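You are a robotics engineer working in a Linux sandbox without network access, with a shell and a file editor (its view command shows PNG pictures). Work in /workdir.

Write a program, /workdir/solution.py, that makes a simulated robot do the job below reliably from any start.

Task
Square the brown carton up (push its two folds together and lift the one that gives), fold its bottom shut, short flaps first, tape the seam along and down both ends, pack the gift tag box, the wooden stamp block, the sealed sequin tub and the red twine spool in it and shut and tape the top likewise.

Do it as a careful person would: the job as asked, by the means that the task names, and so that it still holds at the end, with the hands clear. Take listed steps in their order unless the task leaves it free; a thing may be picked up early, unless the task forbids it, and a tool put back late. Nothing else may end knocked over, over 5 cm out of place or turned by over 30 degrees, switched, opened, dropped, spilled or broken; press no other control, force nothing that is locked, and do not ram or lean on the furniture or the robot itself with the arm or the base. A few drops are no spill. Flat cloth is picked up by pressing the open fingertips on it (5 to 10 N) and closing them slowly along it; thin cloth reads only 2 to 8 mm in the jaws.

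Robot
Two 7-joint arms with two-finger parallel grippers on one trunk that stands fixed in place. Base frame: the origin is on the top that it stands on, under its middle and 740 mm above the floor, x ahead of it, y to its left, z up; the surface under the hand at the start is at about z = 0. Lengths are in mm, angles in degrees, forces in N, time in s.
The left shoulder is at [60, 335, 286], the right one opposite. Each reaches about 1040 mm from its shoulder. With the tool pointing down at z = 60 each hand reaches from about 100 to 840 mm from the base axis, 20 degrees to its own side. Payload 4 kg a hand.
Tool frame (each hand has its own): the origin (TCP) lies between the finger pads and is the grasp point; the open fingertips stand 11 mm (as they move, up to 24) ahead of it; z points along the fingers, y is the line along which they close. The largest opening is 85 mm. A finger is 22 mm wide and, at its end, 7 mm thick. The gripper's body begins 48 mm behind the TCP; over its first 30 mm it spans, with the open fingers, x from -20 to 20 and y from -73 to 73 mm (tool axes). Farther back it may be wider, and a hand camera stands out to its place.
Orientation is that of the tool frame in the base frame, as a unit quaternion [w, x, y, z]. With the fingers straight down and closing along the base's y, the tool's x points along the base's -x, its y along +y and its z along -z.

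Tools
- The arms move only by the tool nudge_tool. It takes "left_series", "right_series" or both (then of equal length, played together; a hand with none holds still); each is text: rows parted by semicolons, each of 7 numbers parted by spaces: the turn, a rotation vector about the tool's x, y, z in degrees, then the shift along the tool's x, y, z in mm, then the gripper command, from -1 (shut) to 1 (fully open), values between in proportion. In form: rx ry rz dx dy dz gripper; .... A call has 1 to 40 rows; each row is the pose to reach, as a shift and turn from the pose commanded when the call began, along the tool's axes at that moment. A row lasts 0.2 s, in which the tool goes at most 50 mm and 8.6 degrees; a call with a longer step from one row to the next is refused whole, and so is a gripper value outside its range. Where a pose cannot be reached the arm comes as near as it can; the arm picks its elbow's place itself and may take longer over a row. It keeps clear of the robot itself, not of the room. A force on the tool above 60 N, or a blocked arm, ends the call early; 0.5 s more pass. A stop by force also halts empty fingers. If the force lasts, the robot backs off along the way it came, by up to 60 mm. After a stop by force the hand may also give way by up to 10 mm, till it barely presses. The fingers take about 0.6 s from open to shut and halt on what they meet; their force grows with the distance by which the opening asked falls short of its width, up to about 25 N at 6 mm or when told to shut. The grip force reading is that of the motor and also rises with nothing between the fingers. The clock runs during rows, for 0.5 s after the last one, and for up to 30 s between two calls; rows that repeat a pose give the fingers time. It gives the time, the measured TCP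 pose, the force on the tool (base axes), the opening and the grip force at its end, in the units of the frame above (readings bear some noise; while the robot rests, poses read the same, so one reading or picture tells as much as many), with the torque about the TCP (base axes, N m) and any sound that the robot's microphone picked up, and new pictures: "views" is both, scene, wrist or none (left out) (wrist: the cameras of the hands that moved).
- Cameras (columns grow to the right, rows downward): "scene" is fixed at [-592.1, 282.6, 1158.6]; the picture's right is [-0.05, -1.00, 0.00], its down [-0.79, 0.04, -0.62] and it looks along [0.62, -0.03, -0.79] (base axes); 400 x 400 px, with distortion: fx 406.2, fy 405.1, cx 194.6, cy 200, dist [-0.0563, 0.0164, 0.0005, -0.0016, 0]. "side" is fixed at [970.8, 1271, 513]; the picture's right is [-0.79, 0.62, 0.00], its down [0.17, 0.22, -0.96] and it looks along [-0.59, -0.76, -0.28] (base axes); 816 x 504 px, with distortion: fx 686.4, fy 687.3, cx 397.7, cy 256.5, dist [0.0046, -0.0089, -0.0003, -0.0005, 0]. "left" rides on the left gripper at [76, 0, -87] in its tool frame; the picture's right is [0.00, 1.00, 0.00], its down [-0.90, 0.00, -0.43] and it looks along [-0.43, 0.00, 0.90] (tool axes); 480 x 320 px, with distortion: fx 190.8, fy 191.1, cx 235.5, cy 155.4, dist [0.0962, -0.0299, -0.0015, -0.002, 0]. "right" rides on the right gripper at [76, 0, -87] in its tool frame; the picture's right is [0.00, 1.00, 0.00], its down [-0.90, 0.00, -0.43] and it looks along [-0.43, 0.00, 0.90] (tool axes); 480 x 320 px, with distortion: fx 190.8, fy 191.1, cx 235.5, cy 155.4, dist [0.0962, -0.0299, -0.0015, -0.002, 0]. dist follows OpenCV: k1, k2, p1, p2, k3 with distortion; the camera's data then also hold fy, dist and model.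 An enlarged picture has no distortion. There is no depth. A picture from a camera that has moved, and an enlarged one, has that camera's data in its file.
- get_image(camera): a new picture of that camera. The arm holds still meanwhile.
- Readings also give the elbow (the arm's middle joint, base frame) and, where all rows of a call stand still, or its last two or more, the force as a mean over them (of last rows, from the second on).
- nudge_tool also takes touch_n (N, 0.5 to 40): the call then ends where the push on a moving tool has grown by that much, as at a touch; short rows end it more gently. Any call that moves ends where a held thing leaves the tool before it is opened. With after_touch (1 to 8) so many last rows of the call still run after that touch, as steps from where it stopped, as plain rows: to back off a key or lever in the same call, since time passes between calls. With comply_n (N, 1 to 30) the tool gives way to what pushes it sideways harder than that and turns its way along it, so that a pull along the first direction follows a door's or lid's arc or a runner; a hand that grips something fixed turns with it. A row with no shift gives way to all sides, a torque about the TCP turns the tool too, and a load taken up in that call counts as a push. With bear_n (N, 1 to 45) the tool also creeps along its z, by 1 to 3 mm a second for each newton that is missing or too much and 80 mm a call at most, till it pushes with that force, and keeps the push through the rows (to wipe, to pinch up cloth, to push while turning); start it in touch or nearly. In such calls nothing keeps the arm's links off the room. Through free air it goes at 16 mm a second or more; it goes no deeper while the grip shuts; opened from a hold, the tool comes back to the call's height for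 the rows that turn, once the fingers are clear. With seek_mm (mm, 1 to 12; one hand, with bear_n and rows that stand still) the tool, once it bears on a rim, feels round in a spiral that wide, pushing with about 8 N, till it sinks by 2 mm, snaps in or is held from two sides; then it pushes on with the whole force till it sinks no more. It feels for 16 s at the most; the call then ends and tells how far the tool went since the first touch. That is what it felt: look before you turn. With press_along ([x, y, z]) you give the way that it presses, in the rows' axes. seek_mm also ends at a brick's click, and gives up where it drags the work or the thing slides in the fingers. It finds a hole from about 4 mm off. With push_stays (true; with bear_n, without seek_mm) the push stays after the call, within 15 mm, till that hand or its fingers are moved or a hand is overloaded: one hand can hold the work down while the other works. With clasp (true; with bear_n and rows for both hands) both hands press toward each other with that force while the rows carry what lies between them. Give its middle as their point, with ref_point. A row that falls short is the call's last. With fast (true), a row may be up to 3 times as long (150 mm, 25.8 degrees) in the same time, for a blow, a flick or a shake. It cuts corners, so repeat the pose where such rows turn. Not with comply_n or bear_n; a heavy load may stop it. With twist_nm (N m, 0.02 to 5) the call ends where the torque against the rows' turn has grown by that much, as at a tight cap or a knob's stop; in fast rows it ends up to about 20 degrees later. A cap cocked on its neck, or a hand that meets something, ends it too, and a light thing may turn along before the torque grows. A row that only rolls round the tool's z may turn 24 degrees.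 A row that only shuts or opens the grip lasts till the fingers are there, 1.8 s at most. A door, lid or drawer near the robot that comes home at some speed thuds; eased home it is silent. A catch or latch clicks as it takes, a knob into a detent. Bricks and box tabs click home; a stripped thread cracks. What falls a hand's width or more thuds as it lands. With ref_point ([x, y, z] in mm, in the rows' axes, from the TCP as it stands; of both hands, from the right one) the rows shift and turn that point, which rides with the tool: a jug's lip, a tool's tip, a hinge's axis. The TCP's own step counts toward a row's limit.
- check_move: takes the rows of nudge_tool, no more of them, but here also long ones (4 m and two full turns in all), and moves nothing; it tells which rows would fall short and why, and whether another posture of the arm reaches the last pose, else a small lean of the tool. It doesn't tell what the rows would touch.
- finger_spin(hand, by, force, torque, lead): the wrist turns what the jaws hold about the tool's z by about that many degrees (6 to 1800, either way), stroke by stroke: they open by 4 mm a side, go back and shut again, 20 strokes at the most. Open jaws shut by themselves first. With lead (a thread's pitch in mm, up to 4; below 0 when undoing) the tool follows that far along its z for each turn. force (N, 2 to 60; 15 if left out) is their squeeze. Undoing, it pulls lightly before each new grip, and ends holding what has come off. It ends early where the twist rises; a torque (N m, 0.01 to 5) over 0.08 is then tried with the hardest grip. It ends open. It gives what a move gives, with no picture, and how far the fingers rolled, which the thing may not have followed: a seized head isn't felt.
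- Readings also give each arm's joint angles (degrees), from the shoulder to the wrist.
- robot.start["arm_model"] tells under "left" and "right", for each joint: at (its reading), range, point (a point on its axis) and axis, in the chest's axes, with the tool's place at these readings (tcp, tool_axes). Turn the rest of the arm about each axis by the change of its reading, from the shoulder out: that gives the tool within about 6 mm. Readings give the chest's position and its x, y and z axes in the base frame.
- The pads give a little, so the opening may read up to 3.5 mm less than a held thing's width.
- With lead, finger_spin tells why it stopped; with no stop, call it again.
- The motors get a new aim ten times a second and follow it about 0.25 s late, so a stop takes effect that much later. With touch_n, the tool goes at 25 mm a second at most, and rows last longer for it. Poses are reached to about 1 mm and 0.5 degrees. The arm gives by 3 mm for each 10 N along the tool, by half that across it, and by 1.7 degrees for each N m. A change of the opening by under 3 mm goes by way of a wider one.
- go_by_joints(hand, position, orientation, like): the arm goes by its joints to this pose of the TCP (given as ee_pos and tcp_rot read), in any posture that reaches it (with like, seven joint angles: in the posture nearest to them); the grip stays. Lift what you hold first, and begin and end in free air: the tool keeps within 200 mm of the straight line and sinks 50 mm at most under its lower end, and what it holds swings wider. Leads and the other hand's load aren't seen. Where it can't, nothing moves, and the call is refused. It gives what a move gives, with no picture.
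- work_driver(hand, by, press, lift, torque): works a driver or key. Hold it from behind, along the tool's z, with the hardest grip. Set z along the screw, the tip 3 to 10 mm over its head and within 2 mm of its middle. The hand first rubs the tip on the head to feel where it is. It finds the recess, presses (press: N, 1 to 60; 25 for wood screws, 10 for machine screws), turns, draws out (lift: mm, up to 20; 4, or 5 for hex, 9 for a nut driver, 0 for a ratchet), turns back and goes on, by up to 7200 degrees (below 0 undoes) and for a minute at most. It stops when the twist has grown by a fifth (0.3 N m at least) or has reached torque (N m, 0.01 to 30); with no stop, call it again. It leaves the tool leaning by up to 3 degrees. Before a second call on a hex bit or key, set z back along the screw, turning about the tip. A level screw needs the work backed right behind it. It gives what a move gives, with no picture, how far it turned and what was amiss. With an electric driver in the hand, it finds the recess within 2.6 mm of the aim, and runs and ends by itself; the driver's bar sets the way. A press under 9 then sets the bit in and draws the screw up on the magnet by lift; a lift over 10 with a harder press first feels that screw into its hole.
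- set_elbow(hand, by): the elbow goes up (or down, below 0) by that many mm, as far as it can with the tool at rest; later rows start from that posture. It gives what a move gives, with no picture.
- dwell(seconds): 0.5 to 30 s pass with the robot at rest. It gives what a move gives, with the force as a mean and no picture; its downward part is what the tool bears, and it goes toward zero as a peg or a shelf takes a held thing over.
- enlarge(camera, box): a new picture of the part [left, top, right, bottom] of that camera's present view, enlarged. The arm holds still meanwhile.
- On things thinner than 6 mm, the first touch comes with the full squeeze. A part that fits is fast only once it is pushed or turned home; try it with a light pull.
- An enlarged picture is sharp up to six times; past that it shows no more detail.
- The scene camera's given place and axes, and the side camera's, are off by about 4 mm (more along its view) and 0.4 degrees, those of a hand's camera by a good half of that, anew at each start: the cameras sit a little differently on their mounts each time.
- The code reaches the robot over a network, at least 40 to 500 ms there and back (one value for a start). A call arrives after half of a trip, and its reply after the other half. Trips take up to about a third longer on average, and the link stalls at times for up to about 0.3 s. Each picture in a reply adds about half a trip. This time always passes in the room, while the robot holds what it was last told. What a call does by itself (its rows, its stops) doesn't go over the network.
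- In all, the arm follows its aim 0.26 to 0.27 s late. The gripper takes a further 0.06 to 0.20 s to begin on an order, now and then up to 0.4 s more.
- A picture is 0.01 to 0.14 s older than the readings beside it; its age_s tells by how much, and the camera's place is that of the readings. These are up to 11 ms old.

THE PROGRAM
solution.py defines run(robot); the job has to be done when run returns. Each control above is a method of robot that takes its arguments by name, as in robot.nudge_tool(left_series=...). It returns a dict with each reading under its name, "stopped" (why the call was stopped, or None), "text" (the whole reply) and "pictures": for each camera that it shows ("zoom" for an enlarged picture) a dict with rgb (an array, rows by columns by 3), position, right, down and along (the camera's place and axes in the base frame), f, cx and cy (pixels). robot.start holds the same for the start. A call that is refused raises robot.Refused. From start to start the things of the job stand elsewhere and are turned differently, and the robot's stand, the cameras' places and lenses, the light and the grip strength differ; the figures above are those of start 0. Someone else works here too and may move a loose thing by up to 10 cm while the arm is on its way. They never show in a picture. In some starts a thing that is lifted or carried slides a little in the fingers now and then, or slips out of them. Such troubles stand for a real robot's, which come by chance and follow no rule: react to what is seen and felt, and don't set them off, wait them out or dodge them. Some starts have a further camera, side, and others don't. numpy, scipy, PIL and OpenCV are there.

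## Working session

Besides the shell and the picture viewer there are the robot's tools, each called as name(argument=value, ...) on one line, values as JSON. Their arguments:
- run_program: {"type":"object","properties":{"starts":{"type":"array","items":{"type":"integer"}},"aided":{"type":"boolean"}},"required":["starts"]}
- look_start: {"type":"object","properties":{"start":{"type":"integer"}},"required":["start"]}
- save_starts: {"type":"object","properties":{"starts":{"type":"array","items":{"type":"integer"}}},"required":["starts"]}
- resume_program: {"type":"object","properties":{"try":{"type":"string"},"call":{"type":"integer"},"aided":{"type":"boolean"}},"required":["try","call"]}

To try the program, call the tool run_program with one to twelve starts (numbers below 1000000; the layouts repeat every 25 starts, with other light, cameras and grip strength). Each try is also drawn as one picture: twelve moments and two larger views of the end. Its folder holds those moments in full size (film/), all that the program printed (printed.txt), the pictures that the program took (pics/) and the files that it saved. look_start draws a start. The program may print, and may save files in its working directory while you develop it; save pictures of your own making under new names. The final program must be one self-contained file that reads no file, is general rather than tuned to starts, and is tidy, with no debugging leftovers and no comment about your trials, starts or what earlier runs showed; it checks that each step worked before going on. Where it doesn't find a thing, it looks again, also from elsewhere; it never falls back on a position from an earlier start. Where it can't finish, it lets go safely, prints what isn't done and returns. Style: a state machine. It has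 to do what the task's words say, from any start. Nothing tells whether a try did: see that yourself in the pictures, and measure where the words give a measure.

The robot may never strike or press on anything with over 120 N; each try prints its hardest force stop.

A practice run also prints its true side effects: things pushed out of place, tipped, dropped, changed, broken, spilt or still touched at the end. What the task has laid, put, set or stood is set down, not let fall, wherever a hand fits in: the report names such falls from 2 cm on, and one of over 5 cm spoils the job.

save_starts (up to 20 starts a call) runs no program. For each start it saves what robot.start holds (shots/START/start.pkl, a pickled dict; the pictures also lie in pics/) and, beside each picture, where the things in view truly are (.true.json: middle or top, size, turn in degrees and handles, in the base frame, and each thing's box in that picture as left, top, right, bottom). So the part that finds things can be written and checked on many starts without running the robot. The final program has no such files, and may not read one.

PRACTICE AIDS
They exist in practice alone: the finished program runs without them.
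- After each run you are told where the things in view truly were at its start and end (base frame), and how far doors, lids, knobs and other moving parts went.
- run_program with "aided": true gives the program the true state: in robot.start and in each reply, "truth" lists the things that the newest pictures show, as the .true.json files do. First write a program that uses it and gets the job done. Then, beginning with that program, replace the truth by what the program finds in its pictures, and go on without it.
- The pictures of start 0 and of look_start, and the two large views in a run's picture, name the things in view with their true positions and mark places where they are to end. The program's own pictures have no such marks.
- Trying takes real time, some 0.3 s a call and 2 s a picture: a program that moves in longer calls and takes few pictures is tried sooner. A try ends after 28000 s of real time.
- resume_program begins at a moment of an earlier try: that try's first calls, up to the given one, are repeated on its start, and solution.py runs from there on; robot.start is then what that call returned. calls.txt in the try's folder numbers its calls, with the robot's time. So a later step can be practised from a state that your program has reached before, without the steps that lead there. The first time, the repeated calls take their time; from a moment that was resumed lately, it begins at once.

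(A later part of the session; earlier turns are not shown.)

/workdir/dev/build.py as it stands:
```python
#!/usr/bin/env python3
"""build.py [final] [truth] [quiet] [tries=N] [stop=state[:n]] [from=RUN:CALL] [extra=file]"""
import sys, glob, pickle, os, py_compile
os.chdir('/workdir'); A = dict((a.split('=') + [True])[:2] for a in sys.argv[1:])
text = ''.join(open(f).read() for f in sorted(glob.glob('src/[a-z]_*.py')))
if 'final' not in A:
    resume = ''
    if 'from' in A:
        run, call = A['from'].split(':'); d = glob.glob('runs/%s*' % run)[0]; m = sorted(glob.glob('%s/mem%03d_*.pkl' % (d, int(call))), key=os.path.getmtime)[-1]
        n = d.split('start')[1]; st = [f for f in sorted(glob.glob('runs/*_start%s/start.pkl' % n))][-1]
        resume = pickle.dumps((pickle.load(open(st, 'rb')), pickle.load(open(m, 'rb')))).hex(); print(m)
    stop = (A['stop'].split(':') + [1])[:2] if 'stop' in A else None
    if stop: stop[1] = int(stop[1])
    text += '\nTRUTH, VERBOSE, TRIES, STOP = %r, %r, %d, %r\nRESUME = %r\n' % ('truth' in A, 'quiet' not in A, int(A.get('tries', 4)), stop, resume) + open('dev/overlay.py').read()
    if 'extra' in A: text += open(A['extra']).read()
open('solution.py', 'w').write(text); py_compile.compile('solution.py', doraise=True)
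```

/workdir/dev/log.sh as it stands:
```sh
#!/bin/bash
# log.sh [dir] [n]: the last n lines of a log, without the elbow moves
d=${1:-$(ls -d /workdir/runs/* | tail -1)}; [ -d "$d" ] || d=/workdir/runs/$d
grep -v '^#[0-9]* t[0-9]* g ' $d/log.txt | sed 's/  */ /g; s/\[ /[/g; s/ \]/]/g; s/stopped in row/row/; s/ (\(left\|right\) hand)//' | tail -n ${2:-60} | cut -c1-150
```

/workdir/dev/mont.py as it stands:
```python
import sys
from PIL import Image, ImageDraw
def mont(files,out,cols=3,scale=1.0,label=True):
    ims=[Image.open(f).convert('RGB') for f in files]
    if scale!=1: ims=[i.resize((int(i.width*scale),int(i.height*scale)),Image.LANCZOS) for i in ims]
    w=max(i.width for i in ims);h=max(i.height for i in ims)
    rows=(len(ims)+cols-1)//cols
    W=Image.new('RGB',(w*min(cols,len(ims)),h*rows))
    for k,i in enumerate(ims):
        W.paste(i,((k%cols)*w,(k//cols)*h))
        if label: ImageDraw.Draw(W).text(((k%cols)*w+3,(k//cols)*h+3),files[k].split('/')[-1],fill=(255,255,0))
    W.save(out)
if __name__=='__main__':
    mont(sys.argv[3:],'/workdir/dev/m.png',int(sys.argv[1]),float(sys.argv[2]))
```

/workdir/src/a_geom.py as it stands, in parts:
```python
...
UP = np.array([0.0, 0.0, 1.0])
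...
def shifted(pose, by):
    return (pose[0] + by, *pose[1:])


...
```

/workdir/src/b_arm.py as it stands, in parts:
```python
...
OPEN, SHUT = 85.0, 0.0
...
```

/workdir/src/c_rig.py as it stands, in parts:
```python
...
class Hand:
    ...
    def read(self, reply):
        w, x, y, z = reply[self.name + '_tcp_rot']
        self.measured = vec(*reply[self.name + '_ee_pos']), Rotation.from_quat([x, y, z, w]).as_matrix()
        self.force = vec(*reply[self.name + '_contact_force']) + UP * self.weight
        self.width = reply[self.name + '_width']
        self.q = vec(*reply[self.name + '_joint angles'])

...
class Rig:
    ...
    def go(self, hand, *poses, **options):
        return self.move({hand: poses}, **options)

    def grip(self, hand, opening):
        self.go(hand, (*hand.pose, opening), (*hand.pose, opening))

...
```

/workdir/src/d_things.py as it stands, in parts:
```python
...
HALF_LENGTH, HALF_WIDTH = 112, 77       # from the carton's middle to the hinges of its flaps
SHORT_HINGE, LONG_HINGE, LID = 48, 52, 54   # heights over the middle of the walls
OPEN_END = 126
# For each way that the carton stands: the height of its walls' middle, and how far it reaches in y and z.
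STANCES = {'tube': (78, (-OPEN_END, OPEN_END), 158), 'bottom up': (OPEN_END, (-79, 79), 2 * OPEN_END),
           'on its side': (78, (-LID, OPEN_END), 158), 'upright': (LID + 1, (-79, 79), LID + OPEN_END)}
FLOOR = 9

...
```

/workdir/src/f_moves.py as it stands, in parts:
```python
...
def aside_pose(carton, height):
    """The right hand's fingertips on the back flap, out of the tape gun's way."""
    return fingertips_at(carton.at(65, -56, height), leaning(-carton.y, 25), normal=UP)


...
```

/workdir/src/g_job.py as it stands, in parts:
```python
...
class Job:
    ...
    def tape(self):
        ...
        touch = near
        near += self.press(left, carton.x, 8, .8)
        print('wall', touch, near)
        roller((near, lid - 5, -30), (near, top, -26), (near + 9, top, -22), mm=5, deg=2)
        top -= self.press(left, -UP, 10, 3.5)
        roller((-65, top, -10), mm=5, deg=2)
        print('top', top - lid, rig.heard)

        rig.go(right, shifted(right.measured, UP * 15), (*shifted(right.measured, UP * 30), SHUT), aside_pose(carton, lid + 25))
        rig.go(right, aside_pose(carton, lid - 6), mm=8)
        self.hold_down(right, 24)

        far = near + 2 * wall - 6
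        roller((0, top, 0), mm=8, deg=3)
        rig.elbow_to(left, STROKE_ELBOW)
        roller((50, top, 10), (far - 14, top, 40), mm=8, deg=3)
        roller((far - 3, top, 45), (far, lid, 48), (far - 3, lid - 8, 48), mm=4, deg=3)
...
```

```bash
cd /workdir; dev/log.sh 059_start13 250 | tail -n +14 | cut -c1-110; cat /tmp/d1.txt | cut -c1-200
```

```text
#200 t425 n l [285.2 37.1 384.8] F [-1.7 -0.3 11.1] w22 [-3 -48 -8 129 -29 63 -127] oF [-2.8 -0.8 23.1] heard:
top 1.8000000000000114 ['rip', 'rip', 'rip', 'rip', 'rip']
#201 t427 n r [481.2 58.3 204.4] F [0.1 -1.3 1.2] w0 [-112 -56 -136 46 125 -82 37] row 4: the held thing left 
#202 t429 n r [480. 115.5 229.7] F [0.2 -0.1 0.4] w0 [-126 -58 -146 35 127 -94 95] 
#203 t431 n r [479.2 114.9 204.9] F [-1.3 -0.1 4.4] w0 [-125 -59 -145 38 126 -92 98] 
#204 t433 n r [479. 114.8 204.4] F [-4.7 0.3 24.] w0 [-124 -59 -145 40 125 -91 99] 
#205 t437 n l [385.4 41.5 395.3] F [-1.5 -0.1 12.9] w22 [4 -29 15 123 -29 66 -114] oF [-5.2 0.6 24.8] heard: r
#206 t439 s l [386.9 41.6 395.3] F [-0.4 -1.1 11.6] w22 [50 -40 27 123 2 56 -155] oF [-4.4 0.6 24.5] heard: ri
#207 t446 n l [634.6 53.2 364.1] F [-0.6 0.4 9.1] w22 [104 -56 98 76 0 89 -146] oF [-5. 1.5 23.9] heard: rip, 
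#208 t450 n l [672.2 55.9 334.9] F [2.8 1. -0.5] w22 [110 -62 102 68 1 94 -147] oF [-3.9 0.5 23.7] heard: rip
#209 t452 n l [668.2 55.4 334.8] F [5.7 0.9 0.2] w22 [109 -61 102 69 1 93 -147] oF [-5.6 -0.2 24.4] 
#210 t454 n l [665.6 54.8 335.] F [7.5 0.8 0.9] w22 [108 -61 102 70 1 92 -146] oF [-5.7 0.6 24.1] 
far 110.49353211132514 ['rip', 'rip', 'rip', 'rip', 'rip', 'rip', 'rip', 'rip', 'rip', 'rip', 'rip', 'rip']
#211 t457 n l [665.3 54.8 278.8] F [7.3 1.1 1.2] w22 [108 -65 103 75 5 87 -144] oF [-4.8 0.7 23.7] heard: rip
#212 t459 n l [612.3 52.4 319.9] F [17.2 1.2 12.2] w22 [94 -51 92 95 6 70 -138] oF [-6. 0.6 24.8] 
['rip', 'rip', 'rip', 'rip', 'rip', 'rip', 'rip', 'rip', 'rip', 'rip', 'rip', 'rip', 'rip']
#213 t462 n l [690.3 56.9 418.9] F [0.6 -0.2 -0.1] w22 [112 -54 98 57 3 100 -146] oF [-5.9 0.2 24.9] heard: sn
['rip', 'rip', 'rip', 'rip', 'rip', 'rip', 'rip', 'rip', 'rip', 'rip', 'rip', 'rip', 'rip', 'snap']
 truth: carton [420, -33, 127] yaw -136 tilt 90, back B=90.3, front B=90.3, left B=90, left wall=87.7, right B
#215 t464 n r [480.3 114.3 274.2] F [0.1 0.2 -0.3] w0 [-127 -59 -142 24 122 -102 89] 
== put_gun_back at call 215, t 464
#216 t467 n r [126.9 27.3 309.6] F [-0.7 -0.6 0.1] w0 [-28 -27 -89 100 156 -66 78] 
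#218 t478 n l [-166.9 -101.5 192.3] F [-0.2 0.1 -0.1] w22 [13 -78 -81 99 -39 64 -54] 
#219 t480 n l [-165.1 -102.3 52.] F [-0.8 0.3 -0.5] w22 [13 -92 -92 100 -49 58 -61] 
#220 t482 n l [-167. -104.4 31.1] F [-1.1 0.3 0.9] w22 [13 -94 -94 100 -51 56 -62] row 1: touch
#221 t484 n l [-166.9 -104.4 31.1] F [-0.6 0.5 -1.] w52 [13 -94 -94 100 -51 56 -62] 
#222 t485 n l [-165.4 -103.4 141.] F [0.1 0.2 -0.9] w52 [13 -83 -85 101 -43 61 -57] 
== roll at call 222, t 485
#223 t489 n l [70.3 -198. 307.5] F [-0.1 0.2 0.7] w85 [24 -22 -78 108 -18 95 -10] 
#225 t493 n l [207.8 -112.5 433.3] F [0.1 0.2 0.5] w85 [21 -43 -42 102 4 104 19] 
#227 t498 n l [417.7 28.4 381.6] F [-0.4 0.5 0.2] w85 [-15 -7 -22 99 -2 88 38] 
 truth: carton [421, -30, 127] yaw -136 tilt 90, back B=90.3, front B=90.3, left B=90, left wall=87.7, right B
#230 t503 n l [583.9 49.8 255.2] F [0.5 0.1 0.9] w0 [-29 38 -20 74 -7 99 7] 
#232 t508 n r [305.9 -77.8 401.3] F [0.8 -0.5 0.] w0 [-40 -28 -95 110 80 -30 111] 
#234 t512 n r [307.1 -4.5 338.4] F [-0.1 -0.4 -0.6] w0 [-39 -34 -94 109 117 -24 67] 
#236 t518 n r [249.1 43.2 256.2] F [0.4 -0.4 -0.6] w0 [-74 -15 -152 112 28 28 162] 
#237 t520 n l [571.4 48.3 146.2] F [-0.1 0.4 0.5] w0 [-31 46 -23 85 -2 82 7] 
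#237 t520 n r [260.6 44.7 145.3] F [0.1 0.1 0.] w0 [-72 -30 -145 119 30 7 154] 
#238 t521 n l [552.7 49.3 145.2] F [0.3 0.6 0.4] w0 [-31 44 -24 89 -3 79 7] 
#238 t521 n r [279.9 44.8 145.5] F [-0.4 0.4 -0.4] w0 [-79 -30 -150 117 30 8 156] 
#239 t522 n l [551.8 48.9 145.4] F [4.9 0.1 -0.9] w0 [-31 44 -24 89 -3 79 6] 
#239 t522 n r [281.1 43.9 145.3] F [-5.2 0.7 1.8] w0 [-78 -31 -149 116 30 8 156] 
#240 t523 n l [551.8 48.9 145.5] F [6.6 0.6 -1.5] w0 [-31 43 -24 89 -3 79 6] 
#240 t523 n r [281.4 43.7 145.3] F [-6.7 0.6 0.] w0 [-78 -31 -150 116 30 9 156] 
gap -5.457271435552197 6.645791402748947
#241 t529 n l [549.7 26.9 188.1] F [7.3 -0.4 0.5] w0 [-11 36 13 91 -19 88 -114] 
#241 t529 n r [283.7 25.7 186.5] F [-7.1 -0.2 0.2] w0 [-60 -34 -125 111 -30 19 74] 
squeeze 7.210156599574025
#242 t530 n l [549.6 27.5 112.7] F [7.8 -0.4 -0.3] w0 [-11 43 13 94 -21 78 -111] 
#242 t530 n r [283.5 25.7 111.7] F [-8.1 -0.2 0.4] w0 [-71 -39 -141 116 -35 4 77] 
#243 t533 n l [571.2 26.7 93.7] F [0.7 -0.7 0.9] w0 [-12 47 13 90 -21 79 -109] 
#243 t533 n r [262.7 26.5 94.6] F [0.2 -0.6 0.2] w0 [-71 -39 -145 120 -36 -1 76] 
#244 t535 n l [590.2 27.9 208.6] F [-0.2 -0.2 0.] w0 [-13 39 14 81 -19 95 -114] 
#244 t535 n r [242.8 28. 207.8] F [-0.6 0.4 1.6] w0 [-49 -31 -116 115 -28 21 70] 
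== roll at call 244, t 535
#245 t537 n r [127. 25.5 309.3] F [0.4 0.2 0.1] w0 [-31 -19 -101 100 -13 62 67] 
#246 t539 n l [419.6 44.1 360.7] F [-0.6 0.2 1.2] w85 [18 -6 4 102 0 83 -157] 
 truth: carton [419, 35, 155] yaw -135 tilt 180, back B=90.2, front B=90.2, left B=89.9, left wall=87.7, right
#249 t547 n l [584.1 33.4 208.1] F [0.3 0.4 0.7] w0 [-38 43 -32 80 1 91 2] 
#251 t553 n r [247.6 35.2 207.9] F [0.3 0.1 -0.1] w0 [-68 -22 -144 116 22 18 165] 
#252 t555 n l [572.3 34.7 96.8] F [-0.4 0.1 1.1] w0 [-47 59 -51 88 20 78 -12] 
#252 t555 n r [262.3 34.7 97.7] F [0.3 0.4 -0.3] w0 [-72 -38 -144 120 18 -1 163] 
#253 t556 n l [553.2 34.3 98.7] F [0.5 -0.1 0.9] w0 [-47 57 -52 92 19 76 -13] 
#253 t556 n r [279.9 34.2 97.] F [-1.1 -0.2 0.] w0 [-74 -39 -145 118 19 -1 163] 
#254 t558 n l [551.8 35. 98.2] F [4.6 0.2 1.1] w0 [-47 57 -52 92 19 75 -13] 
#254 t558 n r [280.6 35.6 97.4] F [-4. -1.4 0.1] w0 [-75 -39 -146 118 20 -1 163] 
#255 t559 n l [551.1 35.2 98.1] F [6.9 0.9 1.5] w0 [-47 57 -52 92 19 75 -13] 
#255 t559 n r [280.9 34.7 97.3] F [-7.2 0. -0.2] w0 [-76 -39 -146 118 20 0 163] 
gap -5.8610019869106935 7.035712472806148
#256 t564 n l [549. 27.9 188.4] F [9.8 0.3 0.3] w0 [-28 37 -14 90 -8 84 -128] 
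#256 t564 n r [282.8 27.1 186.2] F [-9.7 0.4 -0.8] w0 [-62 -33 -127 111 -28 18 73] 
squeeze 9.722718241315029
#257 t567 n l [550. 27.2 90.2] F [9.1 0.1 -0.3] w0 [-28 46 -13 95 -7 71 -126] 
#257 t567 n r [283.8 26.9 89.6] F [-8.8 0.6 -0.1] w0 [-76 -40 -148 117 -33 0 75] 
#258 t570 n l [570.2 26.9 72.2] F [-0.6 0.1 -0.9] w0 [-28 50 -12 90 -7 72 -124] 
#258 t570 n r [262.2 27.6 72.2] F [-0.4 0.4 -0.6] w0 [-76 -41 -151 121 -33 -6 73] 
#259 t571 n l [589.9 26.5 183.3] F [-0.8 -0.6 -1.4] w0 [-29 41 -13 82 -8 89 -126] 
#259 t571 n r [244.1 28. 185.7] F [0.6 -0.7 0.1] w0 [-53 -32 -121 117 -29 16 71] 
== pack at call 259, t 571
#260 t573 n r [126.7 26.9 308.6] F [-0.3 0.6 -0.6] w0 [-32 -18 -103 100 -11 62 65] 
#261 t576 n l [419.4 46.2 383.2] F [-0.4 -0.1 0.2] w85 [-11 -5 -22 96 -2 88 -154] 
 truth: carton [419, 111, 52] yaw -135 tilt 90, front B=90.2, left wall=87.7, right B=89.9
#264 t580 n l [691.1 -165.7 204.8] F [0.6 0.3 1.] w85 [-49 21 -9 101 4 58 -105] 
#267 t591 n l [686.9 -191.8 140.4] F [0.4 -0.6 0.2] w76 [-95 49 -83 121 71 59 110] 
#269 t594 n l [685.8 -191.1 54.9] F [0.1 0.4 0.2] w76 [-91 76 -90 126 94 80 95] 
#270 t596 n l [687. -192.1 31.9] F [0.7 -1. 4.6] w77 [-92 78 -87 127 97 78 96] 
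#271 t598 n l [687.2 -191.8 31.2] F [-0.6 -0.3 3.5] w53 [-92 78 -86 127 98 78 95] 
width 52.7
#272 t603 n l [445.6 32.8 238.1] F [0.6 0.4 -0.6] w53 [-57 27 -105 124 45 71 67] 
#273 t606 n l [465.3 33.2 53.9] F [0.2 -0.2 -1.3] w53 [-24 44 -60 141 84 51 31] 
#274 t608 n l [466.6 34.4 35.] F [-0.7 -0.1 1.] w53 [-20 47 -57 142 90 52 25] row 1: touch
set True 0.0
#275 t610 n l [466.8 34.6 35.] F [0.7 0. -0.1] w67 [-21 47 -57 142 90 52 25] 
#276 t612 n l [444.8 33.4 234.7] F [0.6 0.4 0.2] w67 [-58 25 -102 125 43 68 70] 
== pack at call 276, t 612
#277 t614 n l [434.7 34.9 384.] F [0.1 0.6 -0.3] w85 [-64 31 -115 96 28 98 84] 
 truth: carton [419, 111, 52] yaw -135 tilt 90, left B=89.9, left wall=87.7, right B=89.9
#280 t618 n l [666. -21.8 195.4] F [-0.8 -0.4 -0.1] w85 [-66 54 -88 99 55 83 105] 
#282 t622 n l [641.1 -22.4 140.7] F [-0.9 -0.4 0.] w74 [-46 43 -58 102 48 73 19] 
#283 t624 n l [641.3 -20.3 54.] F [0.1 -0.8 0.8] w74 [-42 52 -52 106 57 66 11] 
#284 t625 n l [641.1 -22.7 28.8] F [-0.4 -0.5 0.8] w74 [-42 54 -49 107 60 62 8] 
#285 t627 n l [641.5 -22.6 29.3] F [-0.4 -0.2 0.3] w52 [-42 54 -50 107 60 62 8] 
width 51.6
#286 t632 n l [450.4 33.1 233.4] F [-1.3 -0.6 -0.4] w52 [-53 30 -104 124 47 74 64] 
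#287 t635 n l [474.1 35.7 86.5] F [-0.4 -0.6 -0.1] w52 [-31 42 -70 138 76 56 40] 
#288 t637 n l [474.2 34.2 64.7] F [-0.3 -0.1 -0.3] w52 [-28 45 -66 139 81 55 35] row 1: touch
set True -1.2999999999999972
#289 t638 n l [474.3 34.3 64.7] F [0.2 -0.4 0.6] w65 [-28 45 -66 139 81 55 35] 
#290 t641 n l [451.8 32.4 234.7] F [1.3 -1.6 0.3] w65 [-56 29 -104 124 46 71 67] 
== pack at call 290, t 641
#291 t643 n l [435.1 33. 383.3] F [-0.5 -0.4 -0.5] w85 [-63 34 -117 96 30 99 81] 
 truth: carton [419, 111, 52] yaw -135 tilt 90, left B=89.9, left wall=87.7, right B=89.9
#294 t648 n l [759.2 -27.1 222.4] F [-0.4 0.1 -0.9] w85 [-62 59 -87 78 59 93 118] 
#296 t654 n l [732.6 -27.6 152.3] F [-0.7 0.6 -0.1] w66 [-48 53 -42 68 22 88 -36] 
#298 t657 n l [734.1 -26.9 66.3] F [0.1 -0.8 0.3] w66 [-40 56 -23 72 11 76 -26] 
#299 t659 n l [733.3 -26.6 42.9] F [1. 0.1 0.] w66 [-40 58 -23 73 13 73 -27] 
#300 t661 n l [733.7 -26.7 43.5] F [-0.1 -0.3 0.3] w44 [-40 58 -23 73 13 73 -27] 
width 43.8
#301 t666 n l [366.4 32.2 247.3] F [-0.5 0.8 -1.1] w44 [-32 7 -38 117 -13 71 -46] 
#302 t669 n l [334.3 33.2 67.4] F [-0.8 -0.1 0.6] w44 [-16 32 -32 136 -2 28 -55] 
#303 t671 n l [334.3 34.1 46.8] F [0. 0.6 1.7] w44 [-14 36 -30 136 -2 23 -56] row 1: touch
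set True -0.20000000000000284
#304 t673 n l [334.3 34.1 46.8] F [0.1 0.3 0.] w56 [-14 36 -30 136 -2 23 -56] 
#305 t676 n l [367. 33.4 248.] F [-0.3 0.4 0.2] w56 [-30 7 -36 116 -13 72 -46] 
== pack at call 305, t 676
#306 t678 n l [398.3 34.7 382.3] F [0. 0.3 0.1] w85 [-33 -10 -39 99 -6 89 -51] 
 truth: carton [419, 111, 52] yaw -135 tilt 90, back B=90.1, left wall=87.7, right B=89.9
#308 t681 n l [671.8 -105.6 235.1] F [0.1 -0.7 0.1] w85 [-49 19 -22 99 8 63 -20] 
#310 t684 n l [697.3 -108.1 158.6] F [-0.1 -0.1 -0.3] w67 [-47 34 -19 92 9 66 -19] 
#311 t685 n l [695.3 -107.7 72.5] F [0.1 0.7 -0.2] w67 [-47 42 -18 97 12 54 -21] 
#312 t687 n l [696.4 -106.4 48.1] F [-0.3 -1. 0.5] w67 [-46 44 -17 98 13 50 -22] 
#313 t688 n l [696.6 -106.5 48.6] F [0.5 -0.2 -1.] w45 [-46 44 -17 98 13 50 -22] 
width 44.9
#314 t693 n l [398.2 35.9 255.1] F [-0.1 0.4 -0.5] w45 [-26 2 -33 116 -8 68 -50] 
#315 t697 n l [384.4 32.2 77.7] F [0.6 -0.8 0.1] w45 [-14 26 -29 135 8 28 -66] 
#316 t699 n l [384.1 33.8 51.6] F [-0.2 0.1 1.3] w45 [-10 30 -25 137 11 21 -68] row 1: touch
set True -1.3999999999999986
#317 t701 n l [385.3 34.2 51.5] F [0.1 0.2 -0.5] w57 [-10 30 -25 136 11 21 -67] 
#318 t704 n l [396.2 34.3 254.2] F [0.1 -0.1 -0.1] w57 [-26 2 -34 116 -7 68 -50] 
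== pack at call 318, t 704
== fold_short at call 318, t 704
 truth: carton [419, 111, 52] yaw -135 tilt 90, back B=90.1, front B=90.2, left B=89.8, left wall=87.7, right 
== over at call 319, t 704 fold_short
12 cpu 20 flat [416.8  -1.1] 45.0 tray shift 276 ['== fold_short at call 71, t 141', '== fold_short at call 249, t 531', '== over at call 358, t 775 finish']

2 cpu 21 flat [436.6 -20.8] 53.0 tray shift 176 ['== fold_short at call 75, t 149', '== fold_short at call 254, t 537', '== over at call 368, t 783 finish']
   fold_long right room 50 t 15 calls 6 
24 cpu 21 flat [416.7  11. ] 45.0 tray shift 291 ['== fold_short at call 67, t 138', '== fold_short at call 247, t 524', '== over at call 353, t 757 finish']

3 cpu 24 flat [416.8  -0.9] 45.0 tray shift 329 ['== fold_short at call 84, t 169', '== fold_short at call 270, t 568', '== over at call 397, t 841 finish']
   take_gun left room 50 t 16 calls 8 
   put_gun_back left room 50 t 15 calls 4 
```

```bash
cd /workdir; ls runs/059_start13; python3 dev/mont.py 2 1 runs/059_start13/s*_taped.png runs/059_start13/s*_end.png
```

```text
calls.txt
film
film.png
log.txt
mem187_tape.pkl
mem215_put_gun_back.pkl
mem222_roll.pkl
mem244_roll.pkl
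mem259_pack.pkl
mem276_pack.pkl
mem290_pack.pkl
mem305_pack.pkl
mem318_fold_short.pkl
mem318_pack.pkl
pics
printed.txt
s214_taped.png
s319_end.png
solution.py
v229_carton.pkl
v248_carton.pkl
v263_carton.pkl
v266_item.pkl
v279_carton.pkl
v281_item.pkl
v293_carton.pkl
v295_item.pkl
v307_carton.pkl
v309_item.pkl
```

View /workdir/dev/m.png

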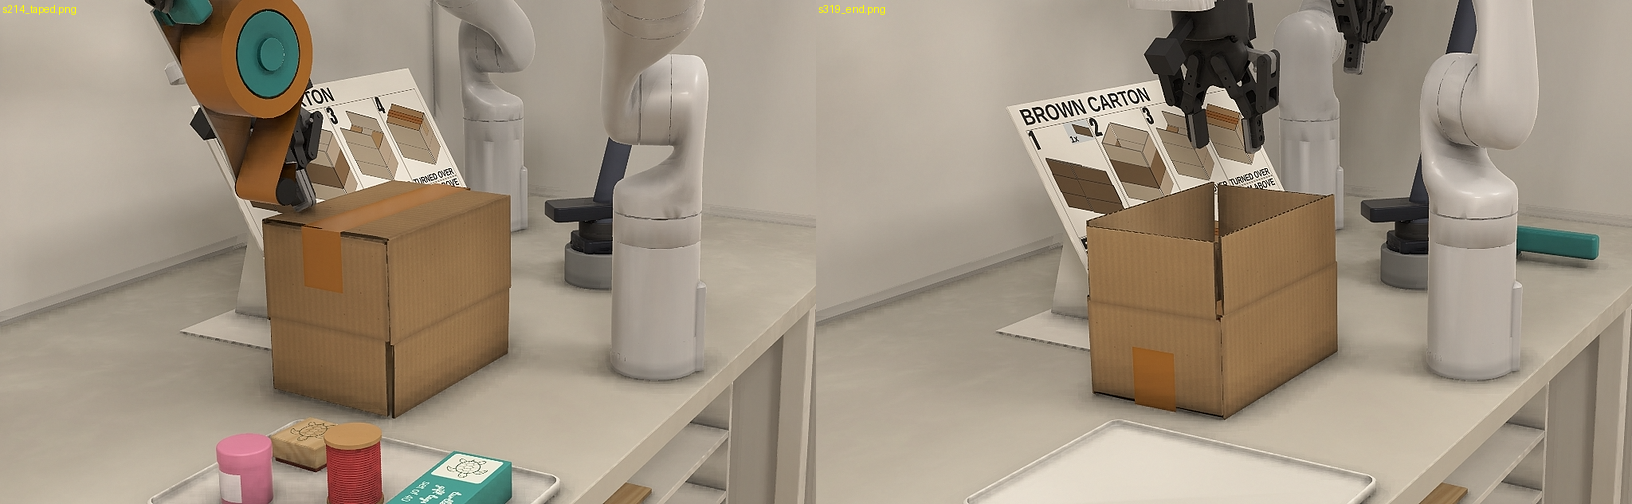

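```bash
cd /workdir; python3 - <<'EOF'
s=open('src/d_things.py').read()
s=s.replace("SHORT_HINGE, LONG_HINGE, LID = 48, 52, 54 ","SHORT_HINGE, LONG_HINGE, LID = 48, 52, 52 ").replace("OPEN_END = 126","OPEN_END = 127").replace("'upright': (LID + 1,","'upright': (LID,")
s=s.replace("FLOOR = 9","FLOOR = 8")
open('src/d_things.py','w').write(s)
s=open('src/g_job.py').read()
s=s.replace("        rig.go(right, shifted(right.measured, UP * 15), (*shifted(right.measured, UP * 30), SHUT), aside_pose(carton, lid + 25))",
"        rig.go(right, shifted(right.measured, UP * 25), (*aside_pose(carton, lid + 25)[:2], right.opening))\n        rig.grip(right, SHUT)")
open('src/g_job.py','w').write(s)
EOF
python3 dev/build.py truth tries=1 from=059_start13:318
```

```text
runs/059_start13/mem318_fold_short.pkl
```

resume_program(try="059_start13", call=318, aided=true)

```text
start 13: the program ran to its end; ended at 1001 s after 136 calls; force stops 0; side effects: none; picture: runs/060_start13/film.png
truly, at the start (base frame, mm): brown carton middle [113.0, 198.0, 2.0], turned -135.0 degrees; gift tag box middle [307.0, 579.0, 20.0], turned 48.0 degrees; brown carton inside top [82.0, 230.0, 79.0], turned -135.0 degrees; wooden stamp block middle [396.0, 427.0, 16.0], turned 41.0 degrees; sealed sequin tub middle [458.0, 497.0, 29.0], turned 45.0 degrees; red twine spool middle [375.0, 526.0, 34.0], turned -135.0 degrees; carton leaflet middle [325.0, -14.0, 133.0], turned -135.0 degrees; order tray middle [371.0, 515.0, 5.0], turned 45.0 degrees
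truly, at the end (base frame, mm): brown carton middle [345.0, 190.0, 52.0], turned -140.0 degrees; gift tag box middle [334.0, 278.0, 23.0], turned 40.0 degrees; wooden stamp block middle [338.0, 283.0, 51.0], turned -50.0 degrees; sealed sequin tub middle [232.0, 194.0, 32.0], turned 40.0 degrees; red twine spool middle [273.0, 229.0, 36.0], turned -140.0 degrees; brown carton right top flap middle [236.0, 201.0, 99.0], turned to 90.0 degrees (shut 90.0, open 0.0); brown carton right wall middle [208.0, 175.0, 52.0], turned to 87.6 degrees (shut 90.0, open 0.0); carton leaflet middle [325.0, -14.0, 133.0], turned -135.0 degrees; brown carton left top flap middle [352.0, 293.0, 99.0], turned to 90.0 degrees (shut 90.0, open 0.0); brown carton back top flap middle [267.0, 274.0, 103.0], turned to 90.2 degrees (shut 90.0, open 0.0); brown carton front top flap middle [321.0, 219.0, 103.0], turned to 90.3 degrees (shut 90.0, open 0.0); brown carton left wall middle [380.0, 318.0, 52.0], turned to 87.6 degrees (shut 90.0, open 0.0); order tray middle [373.0, 515.0, 5.0], turned 45.0 degrees; brown carton back wall middle [242.0, 304.0, 52.0], turned to 92.4 degrees (shut 90.0, open 0.0); brown carton left bottom flap middle [352.0, 293.0, 6.0], turned to 89.8 degrees (shut 90.0, open 0.0); teal tape gun middle [-133.0, -78.0, 29.0], turned -45.0 degrees
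truly, parts that move: brown carton left bottom flap turns from 90 (shut) to 0 (open) degrees: 90.1 at the start, 89.7 to 90.1 on the way, 89.8 at the end; brown carton front bottom flap turns from 90 (shut) to 0 (open) degrees: 90.3 at the start, 90 to 90.4 on the way, 90.1 at the end; brown carton back bottom flap turns from 90 (shut) to 0 (open) degrees: 90.3 at the start, 90 to 90.3 on the way, 90.1 at the end; brown carton left wall turns from 90 (shut) to 0 (open) degrees: 87.4 at the start, 87.4 to 87.7 on the way, 87.6 at the end; brown carton back wall turns from 90 (shut) to 0 (open) degrees: 92.6 at the start, 92.3 to 92.6 on the way, 92.4 at the end; brown carton left top flap turns from 90 (shut) to 0 (open) degrees: 0 at the start, 0 to 113.2 on the way, 90 at the end; brown carton back top flap turns from 90 (shut) to 0 (open) degrees: 4.6 at the start, -0.2 to 90.3 on the way, 90.2 at the end; brown carton front top flap turns from 90 (shut) to 0 (open) degrees: -1.5 at the start, -1.6 to 90.3 on the way, 90.3 at the end
== over at call 454, t 1000 finish
```

```bash
cd /workdir; dev/log.sh 060_start13 250 | grep -v "^#[0-9]* t[0-9]* n . \[[^]]*\] F \[-\?[01]\.[0-9]* -\?[01]\.[0-9]* -\?[01]\.[0-9]*\]" | cut -c1-130
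```

```text
== fold_short at call 318, t 0
 truth: carton [419, 111, 52] yaw -135 tilt 90, back B=90.1, left wall=87.7, right B=89.8
#324 t720 n l [489.4 34.9 109.6] F [0.1 0.1 3.4] w0 [-32 39 -27 107 -2 61 -37] 
#324 t720 n r [345.9 33.4 110.3] F [0.8 0.1 2.6] w0 [-90 -39 -156 104 -1 13 151] 
 truth: carton [420, 110, 52] yaw -135 tilt 90, front B=90.1, left B=89.8, left T=113, left wall=87.7, right B=89.8, right T=111
#326 t728 d l [489.2 34.9 109.3] F [0.1 -0.3 4.] w0 [-32 39 -27 107 -2 61 -37] oF [0.6 -0.9 2.5] 
#326 t728 d r [345.8 33.4 110.1] F [0.6 -0.9 2.5] w0 [-90 -39 -156 104 -1 13 151] oF [0.1 -0.3 4.] 
== fold_long at call 327, t 731
 truth: carton [420, 110, 52] yaw -135 tilt 90, back B=90, left T=67.2, left wall=87.7, right B=89.8, right T=66
#339 t752 n l [415.9 1.1 101.9] F [1.1 0.9 2.8] w85 [7 18 -8 134 11 35 -159] 
 truth: carton [420, 110, 52] yaw -135 tilt 90, back B=90, front B=90.1, left B=89.8, left T=99.8, left wall=87.7, right B=89.8, r
#348 t770 n r [339.4 116.7 201.7] F [-2.5 -0.3 7.2] w0 [-94 -45 -117 84 123 -77 120] oF [-1.1 0.1 2.7] 
#349 t771 n r [339.5 116.7 201.5] F [-2.5 0.3 10.1] w0 [-94 -45 -117 84 123 -77 120] oF [-0.2 -0.1 3.6] 
sink -6.070280702519647
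#350 t773 n r [339.4 103.1 200.6] F [-3.5 2. 12.] w0 [-93 -45 -116 84 122 -76 119] 
 truth: carton [420, 110, 52] yaw -135 tilt 90, back B=90, front B=90, front T=10.6, left B=89.7, left T=99.5, left wall=87.7, rig
#352 t776 n r [339.6 82.9 194.] F [-2.5 0.3 9.7] w0 [-91 -46 -117 84 122 -76 117] oF [0.6 -0.9 3.1] 
 truth: carton [420, 110, 52] yaw -135 tilt 90, back B=90, front B=90, front T=26.9, left B=89.7, left T=99.5, left wall=87.6, rig
#354 t780 n r [339.5 64.4 181.3] F [-0.7 -3. 8.8] w0 [-89 -48 -117 84 120 -74 116] 
 truth: carton [420, 110, 52] yaw -135 tilt 90, back B=90, front B=90, front T=44.1, left B=89.7, left T=99.5, left wall=87.6, rig
#356 t782 n r [340.2 68.7 153.7] F [1.1 0.6 5.5] w0 [-90 -50 -118 86 118 -72 119] 
 truth: carton [420, 110, 52] yaw -135 tilt 90, back B=90, front B=90, front T=63.8, left B=89.7, left T=99.5, left wall=87.6, rig
#359 t786 n r [340.3 62.2 134.5] F [-0.6 -0.6 6.5] w0 [-90 -51 -119 87 116 -70 120] 
#360 t788 n r [340.1 62.1 130.7] F [1. -0.6 7.2] w0 [-90 -51 -120 87 117 -69 120] 
#361 t789 n r [339.9 61.9 130.] F [-0.3 -0.7 8.6] w0 [-90 -51 -120 87 117 -69 120] 
#362 t791 n r [339.9 61.9 129.8] F [-0.2 -0.2 10.7] w0 [-90 -51 -120 87 116 -69 120] 
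 truth: carton [420, 110, 52] yaw -135 tilt 90, back B=90, front B=90, front T=90.3, left B=89.7, left T=90, right B=89.7, right T
#365 t800 n l [420.9 10.3 131.8] F [0.6 -2.9 4.5] w0 [-13 24 -5 122 -15 56 -26] oF [0.6 2.8 10.6] 
#366 t802 n l [420.9 10.4 130.8] F [-0.1 -1.5 5.2] w0 [-13 24 -5 122 -15 56 -26] oF [-0.1 3.2 11.2] 
#367 t803 n l [421. 10.3 130.6] F [1.1 -0.8 8.6] w0 [-13 24 -5 122 -15 56 -26] oF [0.1 3.3 11.3] 
 truth: carton [418, 117, 52] yaw -138 tilt 90, back B=90, back T=90.3, front B=90, front T=90.3, left B=89.7, left T=90, left wal
#369 t810 d l [421. 10.3 130.6] F [-0.4 -2.3 8.1] w0 [-13 24 -5 122 -15 56 -26] oF [0.1 3.3 10.5] 
#369 t810 d r [340.6 64.1 129.8] F [0.1 3.3 10.5] w0 [-90 -51 -120 87 117 -69 120] oF [-0.4 -2.3 8.1] 
== hold_seam at call 370, t 812
 truth: carton [418, 117, 52] yaw -138 tilt 90, back B=90, back T=52.6, front B=90, front T=53, left B=89.7, left T=88.7, left wal
#382 t834 n r [481.8 49.4 133.3] F [-1.6 -0.4 8.8] w32 [-109 -62 -132 52 118 -77 40] 
#383 t836 n r [483.7 50.1 125.1] F [-1.3 2.9 22.6] w32 [-109 -62 -132 53 116 -76 42] 
== take_gun at call 383, t 836
== tape at call 391, t 855
#395 t867 n l [168. 23.8 218.2] F [-6.1 0.6 0.1] w23 [-6 -82 -48 142 -47 60 -145] oF [-0.6 2.3 23.2] heard: snap, rip, snap, rip
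#396 t868 n l [169.6 23.5 218.6] F [-6.9 -0.1 0.7] w23 [-6 -82 -48 142 -47 60 -145] oF [-1.5 2.9 22.2] 
wall -123.17456491929391 -114.7285382558545
#398 t875 n l [204.9 25.3 293.9] F [0.6 0.6 3.3] w23 [-4 -68 -32 139 -36 58 -140] oF [-1.9 1.6 23.1] 
#399 t876 n l [204.4 25.6 292.8] F [-0.6 0.3 6.7] w23 [-4 -68 -32 139 -36 58 -140] oF [-0.6 1.8 23.6] 
#400 t878 n l [204.4 25.5 292.2] F [-0.4 -0.3 6.8] w23 [-4 -68 -33 139 -36 58 -140] oF [-2.1 1.3 22.8] 
#401 t879 n l [204.2 25.6 291.8] F [-1. 0.4 7.4] w23 [-4 -68 -33 139 -36 58 -140] oF [-1.2 2.1 21.6] 
#402 t881 n l [204. 25.7 291.4] F [-1.6 -0.1 7.2] w23 [-4 -68 -33 139 -36 58 -140] oF [-2.1 1.8 22.5] 
#403 t882 n l [204.8 26.4 290.7] F [-1. -0.8 8.] w23 [-4 -68 -33 139 -36 58 -140] oF [-1.3 1.8 23.1] 
#404 t886 n l [285.6 31.2 311.1] F [-0.9 -0.2 12.4] w23 [2 -48 -9 142 -30 50 -126] oF [-1.1 1.6 23.4] heard: rip, rip
top 2.6857142857142833 ['rip', 'snap', 'rip', 'snap', 'rip', 'snap', 'rip', 'snap', 'rip', 'rip', 'rip', 'rip']
#405 t888 n r [480.5 52.3 132.2] F [-0.2 0.9 4.3] w35 [-109 -62 -130 52 116 -78 45] oF [-0.4 -0.7 3.] row 3: the held thing left t
#408 t894 n r [480.1 109.6 130.5] F [-2.7 2. 8.3] w0 [-121 -64 -138 46 118 -86 105] 
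#409 t897 n r [480.5 109.8 130.1] F [-9.8 3. 25.3] w0 [-121 -64 -138 45 118 -87 105] 
#410 t900 n l [387.3 35.9 321.9] F [-2.3 0.4 18.] w23 [14 -29 24 136 -29 52 -107] oF [-9.2 2.7 24.8] heard: rip, rip
#411 t903 s l [387.8 36.1 321.8] F [-1.4 -0.4 17.5] w23 [47 -40 33 136 -1 44 -145] oF [-9.8 2.3 25.1] heard: rip
#412 t910 n l [637.5 49.3 289.1] F [-1.3 -0.4 10.8] w23 [104 -59 105 83 1 82 -139] oF [-8.2 2.3 23.8] heard: rip, rip, rip, rip
#413 t914 n l [673.7 51.3 257.7] F [2.5 -0.6 0.] w23 [109 -66 109 73 2 88 -139] oF [-8.9 1.7 24.9] 
#414 t916 n l [669.9 50.6 258.4] F [5.8 0.8 0.4] w22 [108 -65 109 75 2 86 -139] oF [-7.6 2. 24.7] heard: rip
#415 t917 n l [667.9 49.5 258.2] F [7.4 -0.1 0.7] w22 [108 -65 108 76 3 86 -139] oF [-7.3 1.6 24.7] 
far 112.75450374636743 ['rip', 'snap', 'rip', 'snap', 'rip', 'snap', 'rip', 'snap', 'rip', 'rip', 'rip', 'rip', 'rip', 'rip', 'rip
#416 t920 n l [667.8 50.1 201.8] F [7.9 -0.3 1.8] w22 [108 -69 110 79 6 81 -136] oF [-8.1 2.5 24.7] heard: rip, snap, rip
#417 t923 n l [617.7 47.8 244.] F [20.9 1.2 13.1] w22 [95 -55 100 102 8 60 -132] oF [-7.6 2.7 24.4] 
['rip', 'snap', 'rip', 'snap', 'rip', 'snap', 'rip', 'snap', 'rip', 'rip', 'rip', 'rip', 'rip', 'rip', 'rip', 'rip', 'rip', 'rip',
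['rip', 'snap', 'rip', 'snap', 'rip', 'snap', 'rip', 'snap', 'rip', 'rip', 'rip', 'rip', 'rip', 'rip', 'rip', 'rip', 'rip', 'rip',
 truth: carton [419, 117, 52] yaw -138 tilt 90, back B=90.1, back T=90.2, front B=90.1, front T=90.3, left B=89.8, left T=90, left
== put_gun_back at call 420, t 928
== make_way at call 428, t 950
 truth: carton [419, 117, 52] yaw -138 tilt 90, back B=90.1, back T=90.2, front B=90.1, front T=90.3, left B=89.8, left T=90, left
== make_way at call 438, t 973
 truth: carton [378, 110, 52] yaw -140 tilt 90, back B=90.1, back T=90.2, front B=90.1, front T=90.3, left B=89.8, left T=90, left
== return_tray at call 440, t 975
== return_tray at call 452, t 996
== finish at call 452, t 996
The carton is packed, shut and taped.
== over at call 454, t 1000 finish
```

```bash
cd /workdir; grep -n "snap" runs/060_start13/log.txt | grep "#" | cut -c1-250; ls runs/060_start13 runs/060_start13/film | tr '\n' ' '; python3 dev/mont.py 2 1 runs/060_start13/s*_taped.png $(ls runs/060_start13/pics/*left*.png | tail -4 | head -2)
```

```text
86:#394 t865 n l [163.5  24.5 217.4] F [-1.6 -0.9  0.1] w23 [  -6  -83  -50  141  -46   61 -146] oF [-2.   1.8 22.8] heard: rip, snap, rip | stopped in row 1 (left hand): touch heard: rip, snap, rip | stopped in row 1 (left hand): the force on the to
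87:#395 t867 n l [168.   23.8 218.2] F [-6.1  0.6  0.1] w23 [  -6  -82  -48  142  -47   60 -145] oF [-0.6  2.3 23.2] heard: snap, rip, snap, rip
90:#397 t873 n l [204.6  25.7 295.8] F [-0.3  0.4 -0.5] w23 [  -4  -67  -32  139  -35   59 -140] oF [-0.8  2.  22.4] heard: snap, rip, rip
111:#416 t920 n l [667.8  50.1 201.8] F [ 7.9 -0.3  1.8] w22 [ 108  -69  110   79    6   81 -136] oF [-8.1  2.5 24.7] heard: rip, snap, rip
114:#418 t925 n l [694.   52.3 341. ] F [ 0.1 -0.3 -0.7] w22 [ 109  -56  104   68    3   91 -138] oF [-7.6  1.3 24.2] heard: snap
runs/060_start13: calls.txt film film.png log.txt mem318_fold_short.pkl mem327_fold_long.pkl mem370_hold_seam.pkl mem383_take_gun.pkl mem391_tape.pkl mem420_put_gun_back.pkl mem428_make_way.pkl mem438_make_way.pkl mem440_return_tray.pkl mem452_finish.pkl mem452_return_tray.pkl pics printed.txt s325_short.png s340_astride.png s351_back.png s353_back.png s355_back.png s357_back.png s363_back.png s368_front.png s419_taped.png solution.py v320_carton.pkl v333_carton.pkl v374_carton.pkl v386_gun.pkl v433_carton.pkl v440_carton.pkl v443_tray.pkl v452_tray.pkl  runs/060_start13/film: 00_390s.png 01_437s.png 02_462s.png 03_517s.png 04_576s.png 05_606s.png 06_673s.png 07_712s.png 08_791s.png 09_879s.png 10_926s.png 11_1001s.png 
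```

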